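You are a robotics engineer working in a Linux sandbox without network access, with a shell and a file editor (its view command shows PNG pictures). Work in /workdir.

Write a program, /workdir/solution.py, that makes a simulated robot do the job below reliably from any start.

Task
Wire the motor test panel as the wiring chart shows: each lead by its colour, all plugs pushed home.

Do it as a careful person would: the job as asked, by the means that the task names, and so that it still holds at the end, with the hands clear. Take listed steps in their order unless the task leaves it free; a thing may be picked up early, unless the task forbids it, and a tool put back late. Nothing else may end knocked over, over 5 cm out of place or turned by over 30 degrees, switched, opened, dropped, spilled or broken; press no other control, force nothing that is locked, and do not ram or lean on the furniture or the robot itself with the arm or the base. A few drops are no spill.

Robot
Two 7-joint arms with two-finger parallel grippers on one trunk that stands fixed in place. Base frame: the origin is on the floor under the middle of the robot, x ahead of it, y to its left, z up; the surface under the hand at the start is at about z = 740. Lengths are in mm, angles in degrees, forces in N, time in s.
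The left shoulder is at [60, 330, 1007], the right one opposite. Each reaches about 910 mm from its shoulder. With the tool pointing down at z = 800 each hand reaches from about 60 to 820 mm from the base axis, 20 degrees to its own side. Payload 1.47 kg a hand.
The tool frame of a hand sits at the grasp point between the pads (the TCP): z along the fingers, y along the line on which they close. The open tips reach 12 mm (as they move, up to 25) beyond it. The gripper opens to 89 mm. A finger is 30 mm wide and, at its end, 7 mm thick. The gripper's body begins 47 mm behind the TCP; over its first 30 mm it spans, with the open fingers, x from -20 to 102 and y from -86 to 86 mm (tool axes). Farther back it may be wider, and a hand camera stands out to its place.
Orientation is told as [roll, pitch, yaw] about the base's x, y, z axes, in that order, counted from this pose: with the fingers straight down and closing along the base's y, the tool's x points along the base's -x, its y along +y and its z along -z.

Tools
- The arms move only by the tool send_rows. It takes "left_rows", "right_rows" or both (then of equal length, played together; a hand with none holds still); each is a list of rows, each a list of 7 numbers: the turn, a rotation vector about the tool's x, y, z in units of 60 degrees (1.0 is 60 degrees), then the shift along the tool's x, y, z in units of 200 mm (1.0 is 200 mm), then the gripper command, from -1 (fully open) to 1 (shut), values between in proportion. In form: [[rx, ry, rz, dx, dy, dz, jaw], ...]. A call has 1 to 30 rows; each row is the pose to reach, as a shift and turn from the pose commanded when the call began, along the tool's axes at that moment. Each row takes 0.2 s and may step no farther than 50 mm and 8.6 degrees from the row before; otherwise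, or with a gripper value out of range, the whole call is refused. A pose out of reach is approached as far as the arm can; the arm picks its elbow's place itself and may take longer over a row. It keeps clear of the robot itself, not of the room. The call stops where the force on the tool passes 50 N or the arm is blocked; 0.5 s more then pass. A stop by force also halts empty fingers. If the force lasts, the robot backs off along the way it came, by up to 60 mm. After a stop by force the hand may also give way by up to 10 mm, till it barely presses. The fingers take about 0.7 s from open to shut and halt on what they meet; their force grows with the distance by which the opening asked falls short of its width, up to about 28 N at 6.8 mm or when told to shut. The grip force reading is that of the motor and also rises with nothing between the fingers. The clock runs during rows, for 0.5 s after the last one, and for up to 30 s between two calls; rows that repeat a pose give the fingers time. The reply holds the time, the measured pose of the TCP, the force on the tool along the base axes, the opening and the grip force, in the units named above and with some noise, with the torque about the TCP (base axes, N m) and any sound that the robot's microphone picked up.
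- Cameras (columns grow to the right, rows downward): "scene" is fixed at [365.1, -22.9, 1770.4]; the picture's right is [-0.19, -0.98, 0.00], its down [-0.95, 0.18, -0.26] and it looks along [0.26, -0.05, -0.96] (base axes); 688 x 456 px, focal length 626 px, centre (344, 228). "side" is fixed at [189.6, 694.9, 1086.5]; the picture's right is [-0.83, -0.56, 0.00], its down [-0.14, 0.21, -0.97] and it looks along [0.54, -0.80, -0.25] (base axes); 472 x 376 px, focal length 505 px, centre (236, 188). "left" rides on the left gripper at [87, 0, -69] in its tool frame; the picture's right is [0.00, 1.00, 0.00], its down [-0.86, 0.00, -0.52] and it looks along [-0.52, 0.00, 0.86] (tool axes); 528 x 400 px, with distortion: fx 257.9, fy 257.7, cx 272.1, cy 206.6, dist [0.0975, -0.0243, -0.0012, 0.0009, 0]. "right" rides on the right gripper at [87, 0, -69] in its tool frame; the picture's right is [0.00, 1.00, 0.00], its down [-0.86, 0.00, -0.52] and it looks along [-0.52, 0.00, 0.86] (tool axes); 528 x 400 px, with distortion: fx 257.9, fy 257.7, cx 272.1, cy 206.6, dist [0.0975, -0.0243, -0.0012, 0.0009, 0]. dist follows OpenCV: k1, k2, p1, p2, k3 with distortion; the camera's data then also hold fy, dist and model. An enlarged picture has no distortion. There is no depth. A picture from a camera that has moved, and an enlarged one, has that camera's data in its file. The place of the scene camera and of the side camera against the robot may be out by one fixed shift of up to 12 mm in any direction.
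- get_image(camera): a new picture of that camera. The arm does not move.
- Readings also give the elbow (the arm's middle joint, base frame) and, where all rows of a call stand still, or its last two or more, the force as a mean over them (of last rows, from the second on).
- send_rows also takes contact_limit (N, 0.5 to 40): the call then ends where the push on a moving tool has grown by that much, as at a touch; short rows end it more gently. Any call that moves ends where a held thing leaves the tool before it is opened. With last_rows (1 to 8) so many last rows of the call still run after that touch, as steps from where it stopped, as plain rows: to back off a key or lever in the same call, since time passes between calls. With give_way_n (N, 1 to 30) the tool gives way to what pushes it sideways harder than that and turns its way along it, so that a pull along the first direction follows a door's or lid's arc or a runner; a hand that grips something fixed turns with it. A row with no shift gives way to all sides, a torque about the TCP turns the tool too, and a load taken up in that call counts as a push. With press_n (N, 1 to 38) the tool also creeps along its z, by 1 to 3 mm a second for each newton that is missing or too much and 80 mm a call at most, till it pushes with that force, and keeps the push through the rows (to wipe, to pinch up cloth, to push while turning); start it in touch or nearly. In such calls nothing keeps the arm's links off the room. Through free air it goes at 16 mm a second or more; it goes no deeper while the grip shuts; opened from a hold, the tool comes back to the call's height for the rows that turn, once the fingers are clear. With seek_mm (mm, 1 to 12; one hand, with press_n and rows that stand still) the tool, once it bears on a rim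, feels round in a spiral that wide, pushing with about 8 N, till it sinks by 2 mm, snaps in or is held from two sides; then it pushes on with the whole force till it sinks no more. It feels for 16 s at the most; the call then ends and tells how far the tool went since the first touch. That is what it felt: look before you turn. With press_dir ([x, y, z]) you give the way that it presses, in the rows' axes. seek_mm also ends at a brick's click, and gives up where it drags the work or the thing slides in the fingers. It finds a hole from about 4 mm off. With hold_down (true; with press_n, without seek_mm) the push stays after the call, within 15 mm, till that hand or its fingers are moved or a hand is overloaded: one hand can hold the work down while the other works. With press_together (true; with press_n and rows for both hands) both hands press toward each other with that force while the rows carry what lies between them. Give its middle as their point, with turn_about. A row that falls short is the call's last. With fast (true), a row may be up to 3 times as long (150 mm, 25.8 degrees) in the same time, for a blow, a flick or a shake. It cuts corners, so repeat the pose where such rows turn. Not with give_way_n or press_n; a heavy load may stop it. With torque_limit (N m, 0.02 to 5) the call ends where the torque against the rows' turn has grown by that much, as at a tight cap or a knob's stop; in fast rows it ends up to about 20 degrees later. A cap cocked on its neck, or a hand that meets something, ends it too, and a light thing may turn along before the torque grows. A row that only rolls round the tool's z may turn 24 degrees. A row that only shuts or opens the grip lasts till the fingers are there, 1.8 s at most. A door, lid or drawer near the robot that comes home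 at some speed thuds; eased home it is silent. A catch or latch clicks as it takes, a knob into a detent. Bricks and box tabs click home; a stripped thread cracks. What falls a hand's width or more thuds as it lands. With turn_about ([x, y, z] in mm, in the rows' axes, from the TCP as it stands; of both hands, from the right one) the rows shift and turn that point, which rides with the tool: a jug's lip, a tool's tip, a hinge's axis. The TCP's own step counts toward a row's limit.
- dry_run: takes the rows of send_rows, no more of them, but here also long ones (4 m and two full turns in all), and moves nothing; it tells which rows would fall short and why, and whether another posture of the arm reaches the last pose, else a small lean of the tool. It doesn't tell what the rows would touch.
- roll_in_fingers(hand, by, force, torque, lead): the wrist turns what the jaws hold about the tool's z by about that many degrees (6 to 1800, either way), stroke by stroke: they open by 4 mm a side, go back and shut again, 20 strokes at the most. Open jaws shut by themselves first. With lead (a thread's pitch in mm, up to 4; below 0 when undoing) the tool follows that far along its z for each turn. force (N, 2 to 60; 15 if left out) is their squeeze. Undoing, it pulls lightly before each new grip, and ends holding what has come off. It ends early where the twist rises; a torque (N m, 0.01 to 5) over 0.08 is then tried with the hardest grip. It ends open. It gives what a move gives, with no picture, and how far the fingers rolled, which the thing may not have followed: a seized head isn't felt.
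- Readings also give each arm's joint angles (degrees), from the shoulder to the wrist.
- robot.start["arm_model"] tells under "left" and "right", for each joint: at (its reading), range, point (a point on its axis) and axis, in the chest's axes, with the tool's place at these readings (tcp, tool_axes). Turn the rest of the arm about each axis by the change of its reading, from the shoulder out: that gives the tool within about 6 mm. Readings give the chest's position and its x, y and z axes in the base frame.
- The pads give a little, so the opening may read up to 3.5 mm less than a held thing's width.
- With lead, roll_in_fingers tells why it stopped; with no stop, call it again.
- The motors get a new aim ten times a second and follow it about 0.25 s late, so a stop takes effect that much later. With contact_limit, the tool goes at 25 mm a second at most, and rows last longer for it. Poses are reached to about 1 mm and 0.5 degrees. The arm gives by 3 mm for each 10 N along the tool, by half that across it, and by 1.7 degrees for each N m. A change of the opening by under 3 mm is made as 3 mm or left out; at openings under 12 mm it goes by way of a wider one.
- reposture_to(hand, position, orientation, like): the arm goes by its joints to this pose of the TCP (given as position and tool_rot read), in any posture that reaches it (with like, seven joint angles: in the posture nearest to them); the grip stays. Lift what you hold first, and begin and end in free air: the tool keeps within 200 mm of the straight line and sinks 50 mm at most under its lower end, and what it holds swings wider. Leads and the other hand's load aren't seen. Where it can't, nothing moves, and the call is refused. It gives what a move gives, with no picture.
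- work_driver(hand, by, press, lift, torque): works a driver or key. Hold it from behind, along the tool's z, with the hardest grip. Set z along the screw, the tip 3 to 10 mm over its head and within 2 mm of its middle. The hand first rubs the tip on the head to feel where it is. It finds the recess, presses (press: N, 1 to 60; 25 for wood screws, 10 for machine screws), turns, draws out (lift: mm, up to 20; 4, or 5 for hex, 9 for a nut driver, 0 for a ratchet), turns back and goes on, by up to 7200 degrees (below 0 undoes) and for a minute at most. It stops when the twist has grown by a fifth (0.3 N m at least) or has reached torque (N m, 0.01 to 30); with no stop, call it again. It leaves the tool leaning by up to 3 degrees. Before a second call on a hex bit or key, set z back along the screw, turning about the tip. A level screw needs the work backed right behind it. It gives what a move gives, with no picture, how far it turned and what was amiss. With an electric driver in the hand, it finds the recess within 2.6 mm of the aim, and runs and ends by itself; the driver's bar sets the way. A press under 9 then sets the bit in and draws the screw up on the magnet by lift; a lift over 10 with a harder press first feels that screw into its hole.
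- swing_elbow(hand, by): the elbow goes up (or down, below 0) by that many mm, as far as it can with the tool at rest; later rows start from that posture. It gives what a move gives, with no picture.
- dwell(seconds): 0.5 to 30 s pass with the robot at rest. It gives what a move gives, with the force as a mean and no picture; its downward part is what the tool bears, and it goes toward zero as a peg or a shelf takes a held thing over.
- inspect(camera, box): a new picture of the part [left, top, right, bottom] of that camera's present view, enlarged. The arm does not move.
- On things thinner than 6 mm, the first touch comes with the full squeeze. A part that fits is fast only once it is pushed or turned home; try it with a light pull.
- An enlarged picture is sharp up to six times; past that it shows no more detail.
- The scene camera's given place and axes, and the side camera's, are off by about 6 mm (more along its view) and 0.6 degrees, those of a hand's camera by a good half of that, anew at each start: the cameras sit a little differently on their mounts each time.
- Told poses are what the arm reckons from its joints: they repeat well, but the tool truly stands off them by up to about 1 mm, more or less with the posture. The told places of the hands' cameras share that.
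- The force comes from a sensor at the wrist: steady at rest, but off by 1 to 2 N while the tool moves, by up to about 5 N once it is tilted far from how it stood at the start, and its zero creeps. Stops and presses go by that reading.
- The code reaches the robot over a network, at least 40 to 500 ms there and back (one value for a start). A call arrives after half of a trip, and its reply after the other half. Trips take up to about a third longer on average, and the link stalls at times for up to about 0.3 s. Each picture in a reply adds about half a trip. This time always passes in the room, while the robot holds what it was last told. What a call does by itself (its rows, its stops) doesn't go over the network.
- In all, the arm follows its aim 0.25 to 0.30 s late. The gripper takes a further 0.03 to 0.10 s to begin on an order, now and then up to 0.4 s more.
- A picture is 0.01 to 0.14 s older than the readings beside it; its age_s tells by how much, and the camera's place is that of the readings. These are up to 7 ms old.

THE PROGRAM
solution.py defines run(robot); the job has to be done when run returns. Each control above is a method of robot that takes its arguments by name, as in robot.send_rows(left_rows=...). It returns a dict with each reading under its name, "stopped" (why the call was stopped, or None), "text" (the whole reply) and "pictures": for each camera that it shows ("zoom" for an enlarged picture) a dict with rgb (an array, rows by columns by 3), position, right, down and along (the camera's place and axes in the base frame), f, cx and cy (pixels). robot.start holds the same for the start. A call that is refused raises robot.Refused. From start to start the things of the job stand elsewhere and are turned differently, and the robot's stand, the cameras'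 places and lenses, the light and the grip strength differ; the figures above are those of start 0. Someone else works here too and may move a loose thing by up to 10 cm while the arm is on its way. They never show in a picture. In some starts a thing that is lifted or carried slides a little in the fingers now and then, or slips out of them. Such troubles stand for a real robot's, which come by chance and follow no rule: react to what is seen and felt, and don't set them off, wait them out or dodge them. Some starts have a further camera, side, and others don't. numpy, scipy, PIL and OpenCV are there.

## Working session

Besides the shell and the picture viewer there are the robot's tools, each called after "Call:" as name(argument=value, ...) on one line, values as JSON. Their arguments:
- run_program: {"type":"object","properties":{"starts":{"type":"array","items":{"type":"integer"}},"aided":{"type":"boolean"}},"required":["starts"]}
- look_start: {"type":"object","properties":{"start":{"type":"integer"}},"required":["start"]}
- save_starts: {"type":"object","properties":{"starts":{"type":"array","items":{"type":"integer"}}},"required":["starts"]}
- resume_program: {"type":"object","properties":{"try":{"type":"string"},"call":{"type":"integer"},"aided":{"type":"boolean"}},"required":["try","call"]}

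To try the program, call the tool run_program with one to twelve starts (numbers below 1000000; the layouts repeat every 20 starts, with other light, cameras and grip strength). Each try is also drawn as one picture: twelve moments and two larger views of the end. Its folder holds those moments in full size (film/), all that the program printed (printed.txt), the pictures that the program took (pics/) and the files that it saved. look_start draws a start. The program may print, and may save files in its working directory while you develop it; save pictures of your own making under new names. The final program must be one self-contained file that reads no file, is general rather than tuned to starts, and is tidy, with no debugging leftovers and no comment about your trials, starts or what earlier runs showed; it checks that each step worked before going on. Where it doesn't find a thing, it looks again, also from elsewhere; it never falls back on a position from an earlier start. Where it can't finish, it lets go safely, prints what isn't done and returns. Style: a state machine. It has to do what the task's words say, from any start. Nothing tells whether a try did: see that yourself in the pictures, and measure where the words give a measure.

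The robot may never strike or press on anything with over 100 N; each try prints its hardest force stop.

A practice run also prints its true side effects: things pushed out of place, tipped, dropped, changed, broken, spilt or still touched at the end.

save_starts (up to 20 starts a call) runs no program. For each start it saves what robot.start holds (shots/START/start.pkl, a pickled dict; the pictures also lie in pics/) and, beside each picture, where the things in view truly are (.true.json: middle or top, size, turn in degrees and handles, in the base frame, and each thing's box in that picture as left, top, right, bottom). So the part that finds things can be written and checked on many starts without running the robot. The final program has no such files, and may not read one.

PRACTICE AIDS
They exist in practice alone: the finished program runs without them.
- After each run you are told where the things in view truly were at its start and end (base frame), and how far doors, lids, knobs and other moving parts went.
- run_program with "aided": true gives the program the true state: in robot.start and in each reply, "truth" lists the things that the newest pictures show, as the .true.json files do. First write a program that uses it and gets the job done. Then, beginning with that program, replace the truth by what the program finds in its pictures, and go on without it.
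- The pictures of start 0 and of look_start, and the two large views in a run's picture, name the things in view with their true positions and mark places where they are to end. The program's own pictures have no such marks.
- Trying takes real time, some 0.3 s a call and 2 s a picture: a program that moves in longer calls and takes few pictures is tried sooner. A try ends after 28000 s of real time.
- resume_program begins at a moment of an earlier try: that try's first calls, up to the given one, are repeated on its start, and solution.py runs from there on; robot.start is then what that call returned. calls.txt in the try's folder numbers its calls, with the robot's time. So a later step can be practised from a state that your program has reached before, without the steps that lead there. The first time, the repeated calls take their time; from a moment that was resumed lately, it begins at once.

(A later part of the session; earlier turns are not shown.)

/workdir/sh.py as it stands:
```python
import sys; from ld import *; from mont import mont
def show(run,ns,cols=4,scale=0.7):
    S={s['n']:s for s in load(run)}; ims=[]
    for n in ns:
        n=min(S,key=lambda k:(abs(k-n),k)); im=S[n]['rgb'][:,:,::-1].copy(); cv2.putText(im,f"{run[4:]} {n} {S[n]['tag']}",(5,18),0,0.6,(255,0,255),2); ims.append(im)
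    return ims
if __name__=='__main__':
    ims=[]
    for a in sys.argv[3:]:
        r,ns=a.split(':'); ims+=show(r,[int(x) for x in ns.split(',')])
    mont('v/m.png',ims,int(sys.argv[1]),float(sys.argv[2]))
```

```bash
cd /workdir && ls runs/016_start0 && sed -n 1,110p runs/016_start0/printed.txt | cut -c1-220
```

```text
calls.txt
film
film.png
log.txt
pics
printed.txt
shots.pk
solution.py
states.pk
-- 0s #2 SURVEY None [1]
   panel [640.3 -29.  785.4   0.2] {'left': array([-2.8,  1. , -2. , -0.2, -0.3, -0.1]), 'right': array([ 0.6,  2.5, -4.3,  0.4, -0.4, -0.2])} 0.47 [10, 9, 9, 10, 10, 9, 9, 10]
-- 53s #37 CHOOSE None [42]
-- 53s #37 FIND red [42]
   spot 0.86 fit 0.82 at [ 497.9 -218.7  747.6] h-180 p-2 err [-0.1  1.3  1.6] tilt 90
   spot 0.86 fit 0.78 at [ 497.9 -176.   747.6] h-180 p-2 err [-0.1  1.   1.6] tilt 90
-- 60s #45 PLAN red [49]
   plan right Grasp(angle=35, station=29.5, flipped=False, gap=26.0, cost=0.0) cost 3.0 (1.3) [ 500.9 -218.7  747.7] -180 -> None SUPPLY OUT (array([ 536.2, -319.3,  746.4]), -120)
-- 60s #45 TAKE red [49]
   refit 0.42 moved [ 1.  -1.4  1. ] flat True at [ 498.9 -220.1  748.6] h180 p-1 err [ 0.9 -0.1  2.6] tilt 90
-- 70s #50 FIND red [55]
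   spot 0.78 fit 0.79 at [ 496.9 -176.9  747.5] h-180 p-1 err [-1.1  0.1  1.5] tilt 90
   spot 0.78 fit 0.80 at [ 496.9 -219.7  747.3] h-180 p-1 err [-1.1  0.3  1.3] tilt 90
-- 73s #58 PLAN red [59]
   plan right Grasp(angle=35, station=29.5, flipped=False, gap=26.0, cost=0.0) cost 3.2 (1.4) [ 499.9 -176.9  747.6] -180 -> None SUPPLY OUT (array([ 536.2, -319.3,  746.4]), -120)
-- 73s #58 TAKE red [60]
   refit 0.42 moved [ 2.  -0.1  0.9] flat True at [ 498.9 -177.   748.4] h180 p-1 err [0.9 0.  2.4] tilt 90
-- 82s #63 FIND red [64]
   spot 0.85 fit 0.83 at [ 496.6 -219.4  748.1] h-180 p-1 err [-1.4  0.6  2.1] tilt 90
   spot 0.76 fit 0.83 at [ 496.6 -176.7  747.7] h180 p-1 err [-1.4  0.3  1.7] tilt 90
-- 85s #71 PLAN red [70]
   plan right Grasp(angle=35, station=29.5, flipped=False, gap=26.0, cost=0.0) cost 2.8 (1.2) [ 499.6 -219.4  748.1] -180 -> None SUPPLY OUT (array([ 536.2, -319.3,  746.4]), -120)
-- 85s #71 TAKE red [70]
   refit 0.42 moved [ 2.2 -0.7  0.3] flat True at [ 498.8 -220.   748.4] h180 p-1 err [ 0.8 -0.   2.4] tilt 90
-- 94s #76 FIND red [74]
   spot 0.90 fit 0.81 at [ 496.6 -177.   747.6] h180 p-1 err [-1.4 -0.   1.6] tilt 90
   spot 0.83 fit 0.81 at [ 496.5 -220.   747.2] h-180 p-1 err [-1.5  0.   1.2] tilt 90
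-- 97s #84 PLAN red [80]
   plan right Grasp(angle=35, station=29.5, flipped=False, gap=26.0, cost=0.0) cost 3.4 (1.4) [ 499.6 -177.   747.6] 180 -> None SUPPLY OUT (array([ 536.2, -319.3,  746.4]), -120)
-- 97s #84 TAKE red [80]
   refit 0.42 moved [ 2.6 -0.1  1.2] flat False at [ 499.2 -177.1  748.8] h180 p-1 err [ 1.2 -0.1  2.8] tilt 90
-- 106s #89 FIND red [85]
   spot 0.89 fit 0.83 at [ 496.7 -176.7  747.8] h180 p-1 err [-1.3  0.3  1.8] tilt 90
   spot 0.83 fit 0.83 at [ 496.7 -219.4  748.1] h-180 p-2 err [-1.3  0.6  2.1] tilt 90
-- 110s #97 PLAN red [90]
   plan right Grasp(angle=35, station=29.5, flipped=False, gap=26.0, cost=0.0) cost 3.3 (1.6) [ 499.7 -176.7  747.9] 180 -> None SUPPLY OUT (array([ 536.2, -319.3,  746.4]), -120)
-- 110s #97 TAKE red [90]
   refit 0.42 moved [ 2.6 -0.9 -0. ] flat True at [ 499.3 -177.6  747.8] h180 p-1 err [ 1.3 -0.6  1.8] tilt 90
-- 118s #102 FIND red [95]
   spot 0.85 fit 0.83 at [ 496.9 -176.6  747.8] h180 p-1 err [-1.1  0.4  1.8] tilt 90
   spot 0.75 fit 0.83 at [ 496.9 -219.3  748. ] h-180 p-1 err [-1.1  0.7  2. ] tilt 90
-- 122s #110 PLAN red [100]
   plan right Grasp(angle=35, station=29.5, flipped=False, gap=26.0, cost=0.0) cost 3.2 (1.4) [ 499.9 -176.6  747.9] 180 -> None SUPPLY OUT (array([ 536.2, -319.3,  746.4]), -120)
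-- 122s #110 TAKE red [101]
   refit 0.42 moved [ 2.  -0.5  0.9] flat False at [ 498.9 -177.1  748.8] h180 p-1 err [ 0.9 -0.1  2.8] tilt 90
-- 130s #115 FIND red [105]
   spot 0.86 fit 0.84 at [ 497.  -219.4  747.9] h-180 p-1 err [-1.   0.6  1.9] tilt 90
   spot 0.81 fit 0.83 at [ 496.9 -176.7  747.4] h180 p-1 err [-1.1  0.3  1.4] tilt 90
-- 135s #123 PLAN red [111]
   plan right Grasp(angle=35, station=29.5, flipped=False, gap=26.0, cost=0.0) cost 2.8 (1.2) [ 500.  -219.4  748. ] -180 -> None SUPPLY OUT (array([ 536.2, -319.3,  746.4]), -120)
-- 135s #123 TAKE red [111]
   refit 0.42 moved [ 1.9 -0.7  0.8] flat False at [ 498.9 -220.1  748.7] h180 p-1 err [ 0.9 -0.1  2.7] tilt 90
-- 144s #128 FIND red [115]
-- 144s #128 CHOOSE red [115]
-- 144s #128 FIND black [115]
   spot 0.73 fit 0.82 at [651.8 262.3 747.3] h-150 p-1 err [0.8 0.3 1.3] tilt 90
   spot 0.71 fit 0.77 at [630.3 299.5 747.5] h-149 p-1 err [0.3 0.5 1.5] tilt 90
-- 151s #137 PLAN black [122]
   plan left Grasp(angle=90, station=29.5, flipped=False, gap=26.0, cost=0.0) cost 8.7 (2.4) [632.9 301.1 747.5] -149 -> (array([444.7, 150.3, 746.4]), -112, True) MOTOR OUT (array([483. , 291.2, 746.4]), 110)
-- 151s #137 TAKE black [128]
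   refit 0.74 moved [ 0.5  0.8 -2.1] flat True at [630.8 300.4 745.4] h-150 p-1 err [ 0.8  1.4 -0.6] tilt 90
   down: touched False short 0.2 off [ 0.2 -0.1  0.2]
   gap 11.5
   hold 0.77 moved [-0.8  1.   0.2] free 0.76 [-2.2  1.2  2.9] a87 at [630.6 302.1 790.2] h-149 p-0 err [ 1.6  2.1 -0.8] tilt 90
-- 178s #149 LAY black [144]
   laid: short -1.0
-- 197s #157 REGRASP black [168]
   swung: free True 0.78 moved [ 0.  -0.4] at [443.9 146.9 745.4] h-112 p0 err [ 0.9  0.9 -0.6] tilt 90
   down: touched True short -0.1 off [ 0.6  1.  -0.1]
   gap 11.5
   hold 0.77 moved [ 0.4  0.4 -0. ] free 0.77 [ 0.2  0.5 -0.6] a36 at [442.3 146.5 791.1] h-111 p0 err [0.3 1.5 0.1] tilt 90
-- 210s #166 CARRY black [181]
   carry cost 2.7 to heading 240 top 1152
-- 253s #175 ENTER black [248]
   hold 0.74 moved [-0.2  0.2  0.1] free 0.75 [-0.3  0.3 -0.4] a37 at [589.9   0.1 838.2] h170 p-89 err [-0.1  1.1  0.2] tilt 1
   hole from 5: [-0.3 -0.5 -0.3]
   collar: touched True at 0.0 abs 785.1 F [2.4 0.1 0.9]
   stir free True radii 11..11
   probe 0 0: at [ 0.7  0.2 -3.2] F [-0.2  0.8  0.8]
   probe 0 0: at [ 0.4  0.2 -4.6] F [-0.8  1.2  3.6]
   probe 0 0: at [ 0.5  0.3 -5.9] F [-1.3  1.1  5.6]
-- 280s #190 PUSH black [288]
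   push 12.1 F [-1.2  0.2 16.7] 
-- 290s #198 SEAT black [300]
   neck gap 6.0 at 6.6
   seat: pressed 0.2 F [-0.6  1.3 26.9] eased 0.4 heard: snap gap 5.5
-- 316s #214 RELEASE black [345]
   released free True at [590.   -0.7 796.1] h-180 p-90 err [-0.   0.3  0.1] tilt 1
-- 325s #219 CHOOSE black [352]
-- 325s #219 FIND black [352]
   spot 0.84 fit 0.83 at [530.1 274.1 747.6] h109 p3 err [2.1 1.1 1.6] tilt 90
-- 330s #226 PLAN black [357]
   plan right Grasp(angle=35, station=29.5, flipped=False, gap=26.0, cost=0.0) cost 15.0 (12.0) [531.1 271.3 747.5] 109 -> None SUPPLY IN None
-- 330s #226 TAKE black [358]
   refit 0.39 moved [-2.6 -1.5 -1.9] flat True at [527.5 272.7 745.7] h109 p2 err [-0.5 -0.3 -0.3] tilt 90
-- 344s #233 FIND black [365]
   spot 0.83 fit 0.81 at [530.1 274.  747.6] h109 p-1 err [2.1 1.  1.6] tilt 90
-- 350s #241 PLAN black [371]
   plan right Grasp(angle=35, station=29.5, flipped=False, gap=26.0, cost=0.0) cost 14.9 (12.0) [531.1 271.2 747.6] 109 -> None SUPPLY IN None
-- 350s #241 TAKE black [372]
   refit 0.41 moved [-2.7 -1.8 -0.7] flat True at [527.4 272.3 746.9] h109 p1 err [-0.6 -0.7  0.9] tilt 90
-- 362s #248 FIND black [378]
   spot 0.84 fit 0.82 at [529.9 274.4 747.5] h109 p-1 err [1.9 1.4 1.5] tilt 90
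-- 370s #256 PLAN black [385]
   plan right Grasp(angle=35, station=29.5, flipped=False, gap=26.0, cost=0.0) cost 14.9 (12.0) [530.9 271.6 747.6] 109 -> None SUPPLY IN None
-- 370s #256 TAKE black [385]
   refit 0.40 moved [-2.4 -1.9 -1.1] flat True at [527.5 272.5 746.6] h108 p0 err [-0.5 -0.5  0.6] tilt 90
-- 384s #263 FIND black [392]
   spot 0.84 fit 0.81 at [529.8 274.  748. ] h109 p-1 err [1.8 1.  2. ] tilt 90
-- 390s #271 PLAN black [398]
```

View /workdir/start0/pics/000_scene.png

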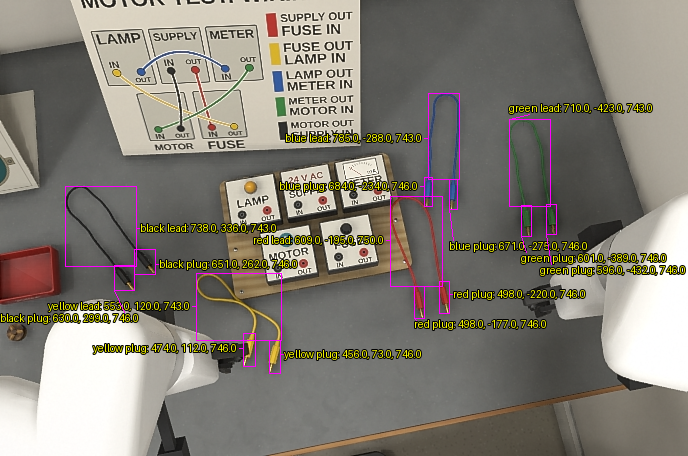

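```bash
cd /workdir && grep -h -E "seat:|neck gap|push |released|pull -?[0-9]" runs/016_*/printed.txt | cut -c1-150 | awk 'NR<=150'; grep -h -o -E "\['(heard|stopp)[^]]*\]" runs/016_*/log.txt | sed 's/[0-9.]\+/N/g' | sort | uniq -c | sort -rn | head -20
```

```text
   push 12.1 F [-1.2  0.2 16.7] 
   neck gap 6.0 at 6.6
   seat: pressed 0.2 F [-0.6  1.3 26.9] eased 0.4 heard: snap gap 5.5
   released free True at [590.   -0.7 796.1] h-180 p-90 err [-0.   0.3  0.1] tilt 1
   push 11.9 F [-2.4 -1.  12.9] 
   neck gap 6.0 at 5.9
   seat: pressed 1.2 F [-1.6 -1.1 29.3] eased 1.4 heard: snap gap 6.0
   released free True at [ 590.3 -101.3  796.2] h-180 p-90 err [ 0.3 -0.3  0.2] tilt 1
   push 11.6 F [-2.   0.1 19.7] 
   neck gap 6.0 at 7.7
   seat: pressed -0.9 F [-2.3 -1.4 29.3] eased -0.8 heard: snap gap 6.8
   released free True at [ 690.8 -143.8  796.6] h-180 p-90 err [0.8 1.2 0.6] tilt 2
   push 11.9 F [-2.5 -1.9 16.2] 
   neck gap 5.5 at 6.9
   seat: pressed 0.5 F [-2.3 -1.4 31.4] eased 0.9 heard: snap gap 6.0
   released free True at [590.1  41.8 797. ] h-180 p-90 err [0.1 0.8 1. ] tilt 1
   push 12.2 F [-1.  -1.1 16.3] 
   neck gap 7.0 at 5.7
   seat: pressed 0.5 F [-1.  -1.5 26.5] eased 0.6 heard: snap gap 7.0
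   released free True at [490.3 -51.3 794.7] h-180 p-90 err [ 0.3 -0.3 -1.3] tilt 1
   push 11.8 F [-3.1 -0.8 16.1] 
   neck gap 5.9 at 7.9
   seat: pressed 0.6 F [-1.5  1.2 27.1] eased 0.9 heard: snap gap 5.5
   released free True at [ 589.8 -153.3  794.9] h-180 p-90 err [-0.2 -0.3 -1.1] tilt 1
   push 11.8 F [-2.5 -1.4  9.1] 
   neck gap 5.9 at 7.6
   seat: pressed 1.2 F [-1.9  0.6 26.2] eased 1.5 heard: snap gap 5.9
   released free True at [589.8  -7.7 794.8] h-180 p-90 err [-0.2 -0.7 -1.2] tilt 1
   push 13.9 F [-1.1 -0.6 15.1] 
   neck gap 6.3 at 5.4
   seat: pressed 0.3 F [-0.9 -2.5 28.5] eased 1.1 heard: snap gap 5.5
   released free True at [590.4  34.7 795.7] h-180 p-90 err [ 0.4 -0.3 -0.3] tilt 1
   push 11.9 F [-1.9 -1.3 12.8] 
   neck gap 5.5 at 8.6
   seat: pressed 0.8 F [-2.2 -1.2 31.7] eased 1.2 heard: snap gap 6.3
   released free False at [589.8 -59.5 795.2] h-180 p-90 err [-0.2 -0.5 -0.8] tilt 1
   push 11.6 F [-2.  -0.8 10. ] 
   neck gap 5.5 at 9.4
   seat: pressed 0.7 F [ 0.   2.4 27.9] eased 0.9 heard: snap gap 5.2
   released free True at [ 490.1 -151.6  794.9] h-180 p-90 err [ 0.1 -0.6 -1.1] tilt 1
   push 12.0 F [-3.2 -1.3 16.4] 
   neck gap 6.3 at 7.0
   seat: pressed -0.4 F [-2.3 -1.6 33.3] eased -0.3 heard: snap gap 7.2
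   released free True at [590.7 -51.  795.9] h-180 p-90 err [ 0.7  0.  -0.1] tilt 1
   push 11.8 F [-2.9 -0.9 13.7] 
   neck gap 6.3 at 7.5
   seat: pressed 1.6 F [-2.4 -1.9 38.1] eased 2.8 heard: snap gap 6.9
   pull -10.3 F [-0.   0.1  0.1] gap 11.7
   pull -10.2 F [ 1.1  0.6 -9.1] gap 11.7
   pull -3.2 F [-3.  -1.7 -5.3] gap 11.7
   pull 1.3 F [-0.   1.3  1. ] gap 11.7
   pull 3.5 F [-0.   0.1 -0. ] gap 11.7
   pull 7.1 F [-0.  -0.1 -0.1] gap 11.7
   pull 10.8 F [-0.2 -0.1 -0.1] gap 11.7
   pull 14.4 F [-0.2 -0.1 -0.1] gap 11.7
   push 15.0 F [-0.5  0.4 11.5] heard: snap
   neck gap 5.7 at 5.0
   seat: pressed 0.7 F [-1.4 -1.7 33.3] eased 0.8 heard: snap gap 6.3
   released free True at [490.6 -59.7 796.2] h-180 p-90 err [ 0.6 -0.7  0.2] tilt 1
   push 11.8 F [-0.7  1.7 15.7] 
   neck gap 5.7 at 8.0
   seat: pressed 1.0 F [-0.1  1.  35.2] eased 1.0 heard: snap gap 6.3
   released free True at [589.2  -9.2 797.6] h-180 p-90 err [-0.8 -0.2  1.6] tilt 1
   push 12.2 F [-1.9 -1.  19.9] 
   neck gap 6.9 at 4.9
   seat: pressed 0.5 F [-3.1 -1.5 26.9] eased 1.1 heard: snap gap 6.3
   released free True at [ 489.5 -101.9  795.7] h-180 p-90 err [-0.5 -0.9 -0.3] tilt 0
   push 11.7 F [-2.5 -0.7 13.1] 
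   neck gap 5.7 at 8.6
   seat: pressed -0.1 F [-1.9  0.9 31.7] eased 0.4 heard: snap gap 5.7
   released free True at [ 591.  -144.9  795.6] h-180 p-90 err [ 1.   0.1 -0.4] tilt 1
   push 11.6 F [-0.1 -1.4 15.6] 
   neck gap 5.7 at 7.0
   seat: pressed 0.0 F [ 0.3  0.5 31.4] eased 0.2 heard: snap gap 6.0
   released free True at [489.6  41.3 795.7] h-180 p-90 err [-0.4  0.3 -0.3] tilt 1
   push 13.5 F [-1.1  0.3 12.2] heard: snap
   neck gap 2.8 at 6.5
   seat: pressed 1.1 F [-2.   0.9 29.1] eased 4.5 heard: snap gap 2.8
   pull -11.2 F [ 0.3 -0.1  0. ] gap 11.6
   pull -11.2 F [ 2.3 -1.5 -5.5] gap 11.6
   pull -10.4 F [  3.   -1.7 -10.8] gap 11.6
   pull -1.7 F [-2.2  1.2 -6.4] gap 11.6
   pull 3.5 F [-0.3  0.1  0.2] gap 11.6
   pull 6.5 F [-0.2  0.  -0.2] gap 11.6
   pull 9.5 F [-0.2 -0.1 -0.1] gap 11.6
   pull 13.2 F [-0.1  0.  -0.2] gap 11.6
   push 12.0 F [-1.5  1.1 10.4] 
   neck gap 5.6 at 8.7
   seat: pressed 0.7 F [-0.2 -1.9 29.9] eased 0.9 heard: snap gap 5.6
   released free True at [590.7  91.5 793.5] h-180 p-90 err [ 0.7  0.5 -2.5] tilt 1
   push 11.9 F [-2.2 -1.  11.2] 
   neck gap 6.0 at 8.2
   seat: pressed 0.6 F [-2.4 -1.  31.2] eased 1.0 heard: snap gap 6.9
   released free True at [589.2 -44.8 795.1] h-180 p-90 err [-0.8  0.2 -0.9] tilt 1
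   push 12.0 F [-1.4 -0.6 14.6] 
   neck gap 6.9 at 7.2
   seat: pressed 6.8 F [-2.  -1.5 38.4] eased 16.3  gap 6.4
   pull 0.7 F [ 0.1 -0.1  0.1] gap 12.0
   pull 4.3 F [ 0.1 -0.3 -0.1] gap 11.6
   pull 7.7 F [-0.  -0.  -0.2] gap 11.6
   pull 11.2 F [ 0.1 -0.2 -0.4] gap 11.6
   pull 14.4 F [ 0.1 -0.1 -0.3] gap 11.6
   push 12.4 F [-0.1  0.8 18.6] 
   neck gap 7.6 at 4.1
   seat: pressed -0.9 F [ 0.2  0.3 29.3] eased 30.3 heard: snapheard: pop gap 7.1
   pull 15.5 F [-0.1 -0.1  0.2] gap 7.1
   released free True at [489.6 140.3 794.7] h-180 p-90 err [   6.6   33.3 -152.3] tilt 22
   push 14.3 F [-0.1  0.4  9.6] heard: snap
   neck gap 6.0 at 5.7
   seat: pressed 0.2 F [ 1.2  0.2 29.5] eased 0.1 heard: snap gap 6.0
   released free True at [589.8  -2.3 794.7] h-180 p-90 err [-0.2  0.7 -1.3] tilt 0
   push 11.5 F [-1.5 -1.2 10. ] 
   neck gap 5.9 at 9.5
   seat: pressed 0.1 F [-1.5  0.2 31. ] eased 0.1 heard: snap gap 7.2
   released free True at [589.   41.  795.2] h-180 p-90 err [-1.   0.  -0.8] tilt 1
   push 11.6 F [-1.7  1.1 13. ] 
   neck gap 5.9 at 8.3
   seat: pressed 0.6 F [-1.4  2.4 28.4] eased 0.9 heard: snap gap 5.9
   released free True at [689.6  90.5 795.3] h-180 p-90 err [-0.4 -0.5 -0.7] tilt 1
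   push 11.9 F [-2.  -0.8 15.3] 
   neck gap 5.9 at 9.0
   seat: pressed 0.2 F [-0.3 -1.6 28.1] eased 0.1 heard: snap gap 5.6
   released free True at [689.1  -2.8 795.1] h-180 p-90 err [-0.9  0.2 -0.9] tilt 1
   push 12.0 F [-2.1  1.9 12.9] 
   neck gap 6.5 at 7.3
   seat: pressed 1.1 F [-2.5  1.8 30.4] eased 1.5 heard: snap gap 6.8
   released free True at [689.  184.3 795.6] h-180 p-90 err [-1.  -0.7 -0.4] tilt 1
   push 14.0 F [-0.8  0.5  8.7] 
   neck gap 5.6 at 4.7
   seat: pressed 0.7 F [-0.6  0.7 32.7] eased 1.2 heard: snap gap 6.5
   released free True at [589.5  -1.2 796.2] h-180 p-90 err [-0.5 -0.2  0.2] tilt 0
   push 13.1 F [-1.2  1.1  9.3] 
   neck gap 5.5 at 7.1
   seat: pressed 0.8 F [-2.6  1.3 31.8] eased 1.0 heard: snap gap 6.5
   released free True at [539.9  48.8 795. ] h-180 p-90 err [-0.1 -0.2 -1. ] tilt 1
   push 16.0 F [ 0.  -0.2 11.2] heard: snap
   neck gap 6.8 at 2.7
   seat: pressed 0.0 F [-2.7 -0.7 33.4] eased 0.1 heard: snap gap 7.2
   released free True at [639.9 -53.3 795.8] h-180 p-90 err [-0.1 -0.3 -0.2] tilt 1
   push 12.2 F [-1.6 -1.5 12.2] 
   neck gap 6.8 at 5.8
   seat: pressed -1.0 F [-2.3 -1.2 31.5] eased -0.8 heard: snap gap 7.2
   released free True at [540.5 -51.3 796.3] h-180 p-90 err [ 0.5 -0.3  0.3] tilt 1
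   push 10.5 F [-0.3 -0.8 19.4] 
   neck gap 6.5 at 9.8
   seat: pressed 0.0 F [-1.  -0.5 33.7] eased 0.1 heard: snap gap 7.2
   released free True at [640.2 135.1 796. ] h-180 p-90 err [ 0.2  0.1 -0. ] tilt 1
   push 11.6 F [-2.3 -0.8 14.1] 
   neck gap 5.5 at 9.8
   seat: pressed -0.4 F [-0.5  1.7 30.4] eased -0.2 heard: snap gap 5.5
    125 ['stopped in row N (right hand): the force on the tool changed by as much as was asked; the commanded pose now l']
     35 ['stopped in row N (left hand): the force on the tool changed by as much as was asked; the commanded pose now li']
     31 ['heard: snap']
     11 ['stopped in row N (right hand): the force on the tool changed by as much as was asked; the commanded pose now ']
      6 ['stopped in row N (left hand): the force on the tool changed by as much as was asked; the commanded pose now l']
      2 ['heard: pop']
      1 ['stopped in row N (right hand): the held thing left the tool; the commanded pose is now the measured one']
      1 ['heard: snap', 'stops so far: N, the hardest at N N']
      1 ['heard: snap', 'stops so far: N, the hardest at N N', 'stopped in row N (right hand): the force on the tool passed its limit at N N (the readings are from after the']
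      1 ['heard: pop', 'stops so far: N, the hardest at N N']
```

```bash
cd /workdir && grep -l "released free False" runs/016_*/printed.txt; grep -B14 -A8 "released free False" runs/016_*/printed.txt | cut -c1-230; grep -h "travel stopped\|lost it\|no route\|carry None" runs/016_*/printed.txt | cut -c1-250
```

```text
runs/016_start1/printed.txt
runs/016_start1/printed.txt-   carry cost 14.5 to heading 195 top 925
runs/016_start1/printed.txt--- 1257s #848 ENTER black [1626]
runs/016_start1/printed.txt-   hold 0.71 moved [ 0.3 -0.  -0. ] free 0.71 [ 0.4 -0.  -0.9] a37 at [590.6 -58.6 835.8] h94 p-89 err [ 0.6 -0.6 -1.2] tilt 1
runs/016_start1/printed.txt-   hole from 2: [-0.4 -0.2  0.2]
runs/016_start1/printed.txt-   collar: touched True at -0.2 abs 784.2 F [1.1 0.1 0. ]
runs/016_start1/printed.txt-   stir free True radii 11..11
runs/016_start1/printed.txt-   probe 0 0: at [ 0.6  0.1 -2.8] F [0.8 0.4 0.2]
runs/016_start1/printed.txt-   probe 0 0: at [ 0.6 -0.1 -4.7] F [ 0.  -0.5  2.4]
runs/016_start1/printed.txt--- 1282s #862 PUSH black [1673]
runs/016_start1/printed.txt-   push 11.9 F [-1.9 -1.3 12.8] 
runs/016_start1/printed.txt--- 1292s #870 SEAT black [1687]
runs/016_start1/printed.txt-   neck gap 5.5 at 8.6
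runs/016_start1/printed.txt-   seat: pressed 0.8 F [-2.2 -1.2 31.7] eased 1.2 heard: snap gap 6.3
runs/016_start1/printed.txt--- 1322s #889 RELEASE black [1753]
runs/016_start1/printed.txt:   released free False at [589.8 -59.5 795.2] h-180 p-90 err [-0.2 -0.5 -0.8] tilt 1
runs/016_start1/printed.txt--- 1328s #894 CHOOSE black [1769]
runs/016_start1/printed.txt--- 1328s #894 FIND yellow [1769]
runs/016_start1/printed.txt-   spot 0.89 fit 0.86 at [422.  -18.4 746.4] h-100 p-2 err [ 1.  -0.4  0.4] tilt 90
runs/016_start1/printed.txt--- 1332s #901 PLAN yellow [1775]
runs/016_start1/printed.txt-   plan right Grasp(angle=90, station=40, flipped=False, gap=26.0, cost=0.5) cost 18.3 (12.0) [422.6 -15.5 746.5] -100 -> (array([345.3, -50.1, 745.2]), -112, True) FUSE OUT None
runs/016_start1/printed.txt--- 1332s #901 TAKE yellow [1777]
runs/016_start1/printed.txt-   refit 0.85 moved [-0.8 -0.6 -1. ] flat True at [421.2 -19.  745.5] h-101 p-0 err [ 0.2 -1.  -0.5] tilt 90
runs/016_start1/printed.txt-   down: touched False short -0.4 off [-0.1 -0.3 -0.4]
   travel stopped 17 None [0.2 0.3 0.5] [-26.2  -9.1  49.5]
   no route
   no route
   no route
   carry None
   carry None
   no route
   no route
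   no route
```

```bash
cd /workdir && sed -n '/^889 /,/^897 /p' runs/016_start1/log.txt | cut -c1-330; python3 sh.py 3 0.8 016_start1:858,892,894
```

```text
889 t=1321.5 send r [585.4, -60.5, 843.5] [0.1, -34.7, 15.0] F[ 0.1 -0.8  0.1] g6.3 q[  40   21  -17  126  -46   -1 -123] el[ 188 -245 1262]  
890 t=1323.6 send r [585.3, -60.8, 844.0] [0.0, -34.7, 15.0] F[ 0.4 -0.6 -0.8] g22.9 q[  39   21  -17  126  -46    0 -124] el[ 188 -245 1262]  
891 t=1325.9 send r [571.3, -64.8, 864.5] [0.0, -34.6, 15.0] F[ 0.7 -0.9 -2.6] g22.9 q[  38   16  -15  129  -45    2 -125] el[ 170 -261 1275] {'contact_limit': 4} 
892 inspect {'camera': 'right', 'box': [177, 118, 360, 256]} [RELEASE]
893 t=1327.6 send r [570.7, -64.5, 873.5] [-0.2, -34.9, 15.1] F[ 1.1 -0.1 -0.3] g22.9 q[  38   14  -14  129  -45    3 -126] el[ 165 -266 1278] {'contact_limit': 4} ['stopped in row 4 (right hand): the force on the tool changed by as much as was asked; the commanded pose now l']
894 get_image {'camera': 'scene'} [RELEASE]
895 t=1330.5 repo r [309.5, -360.3, 1057.0] [0.1, 0.1, -90.3] F[0.7 0.  0.5] g22.9 q[  6 -46  -9 139  -6  86 -89] el[-114 -357 1247] like_err 1  
896 t=1332.4 repo l [378.7, 0.9, 980.4] [-0.3, 30.9, 179.9] F[0.  0.3 0.6] g88.8 q[-12 -32  62 138   7  37  46] el[ -62  256 1268] like_err 1  
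897 inspect {'camera': 'left', 'box': [0, 0, 285, 216]} [FIND]
```

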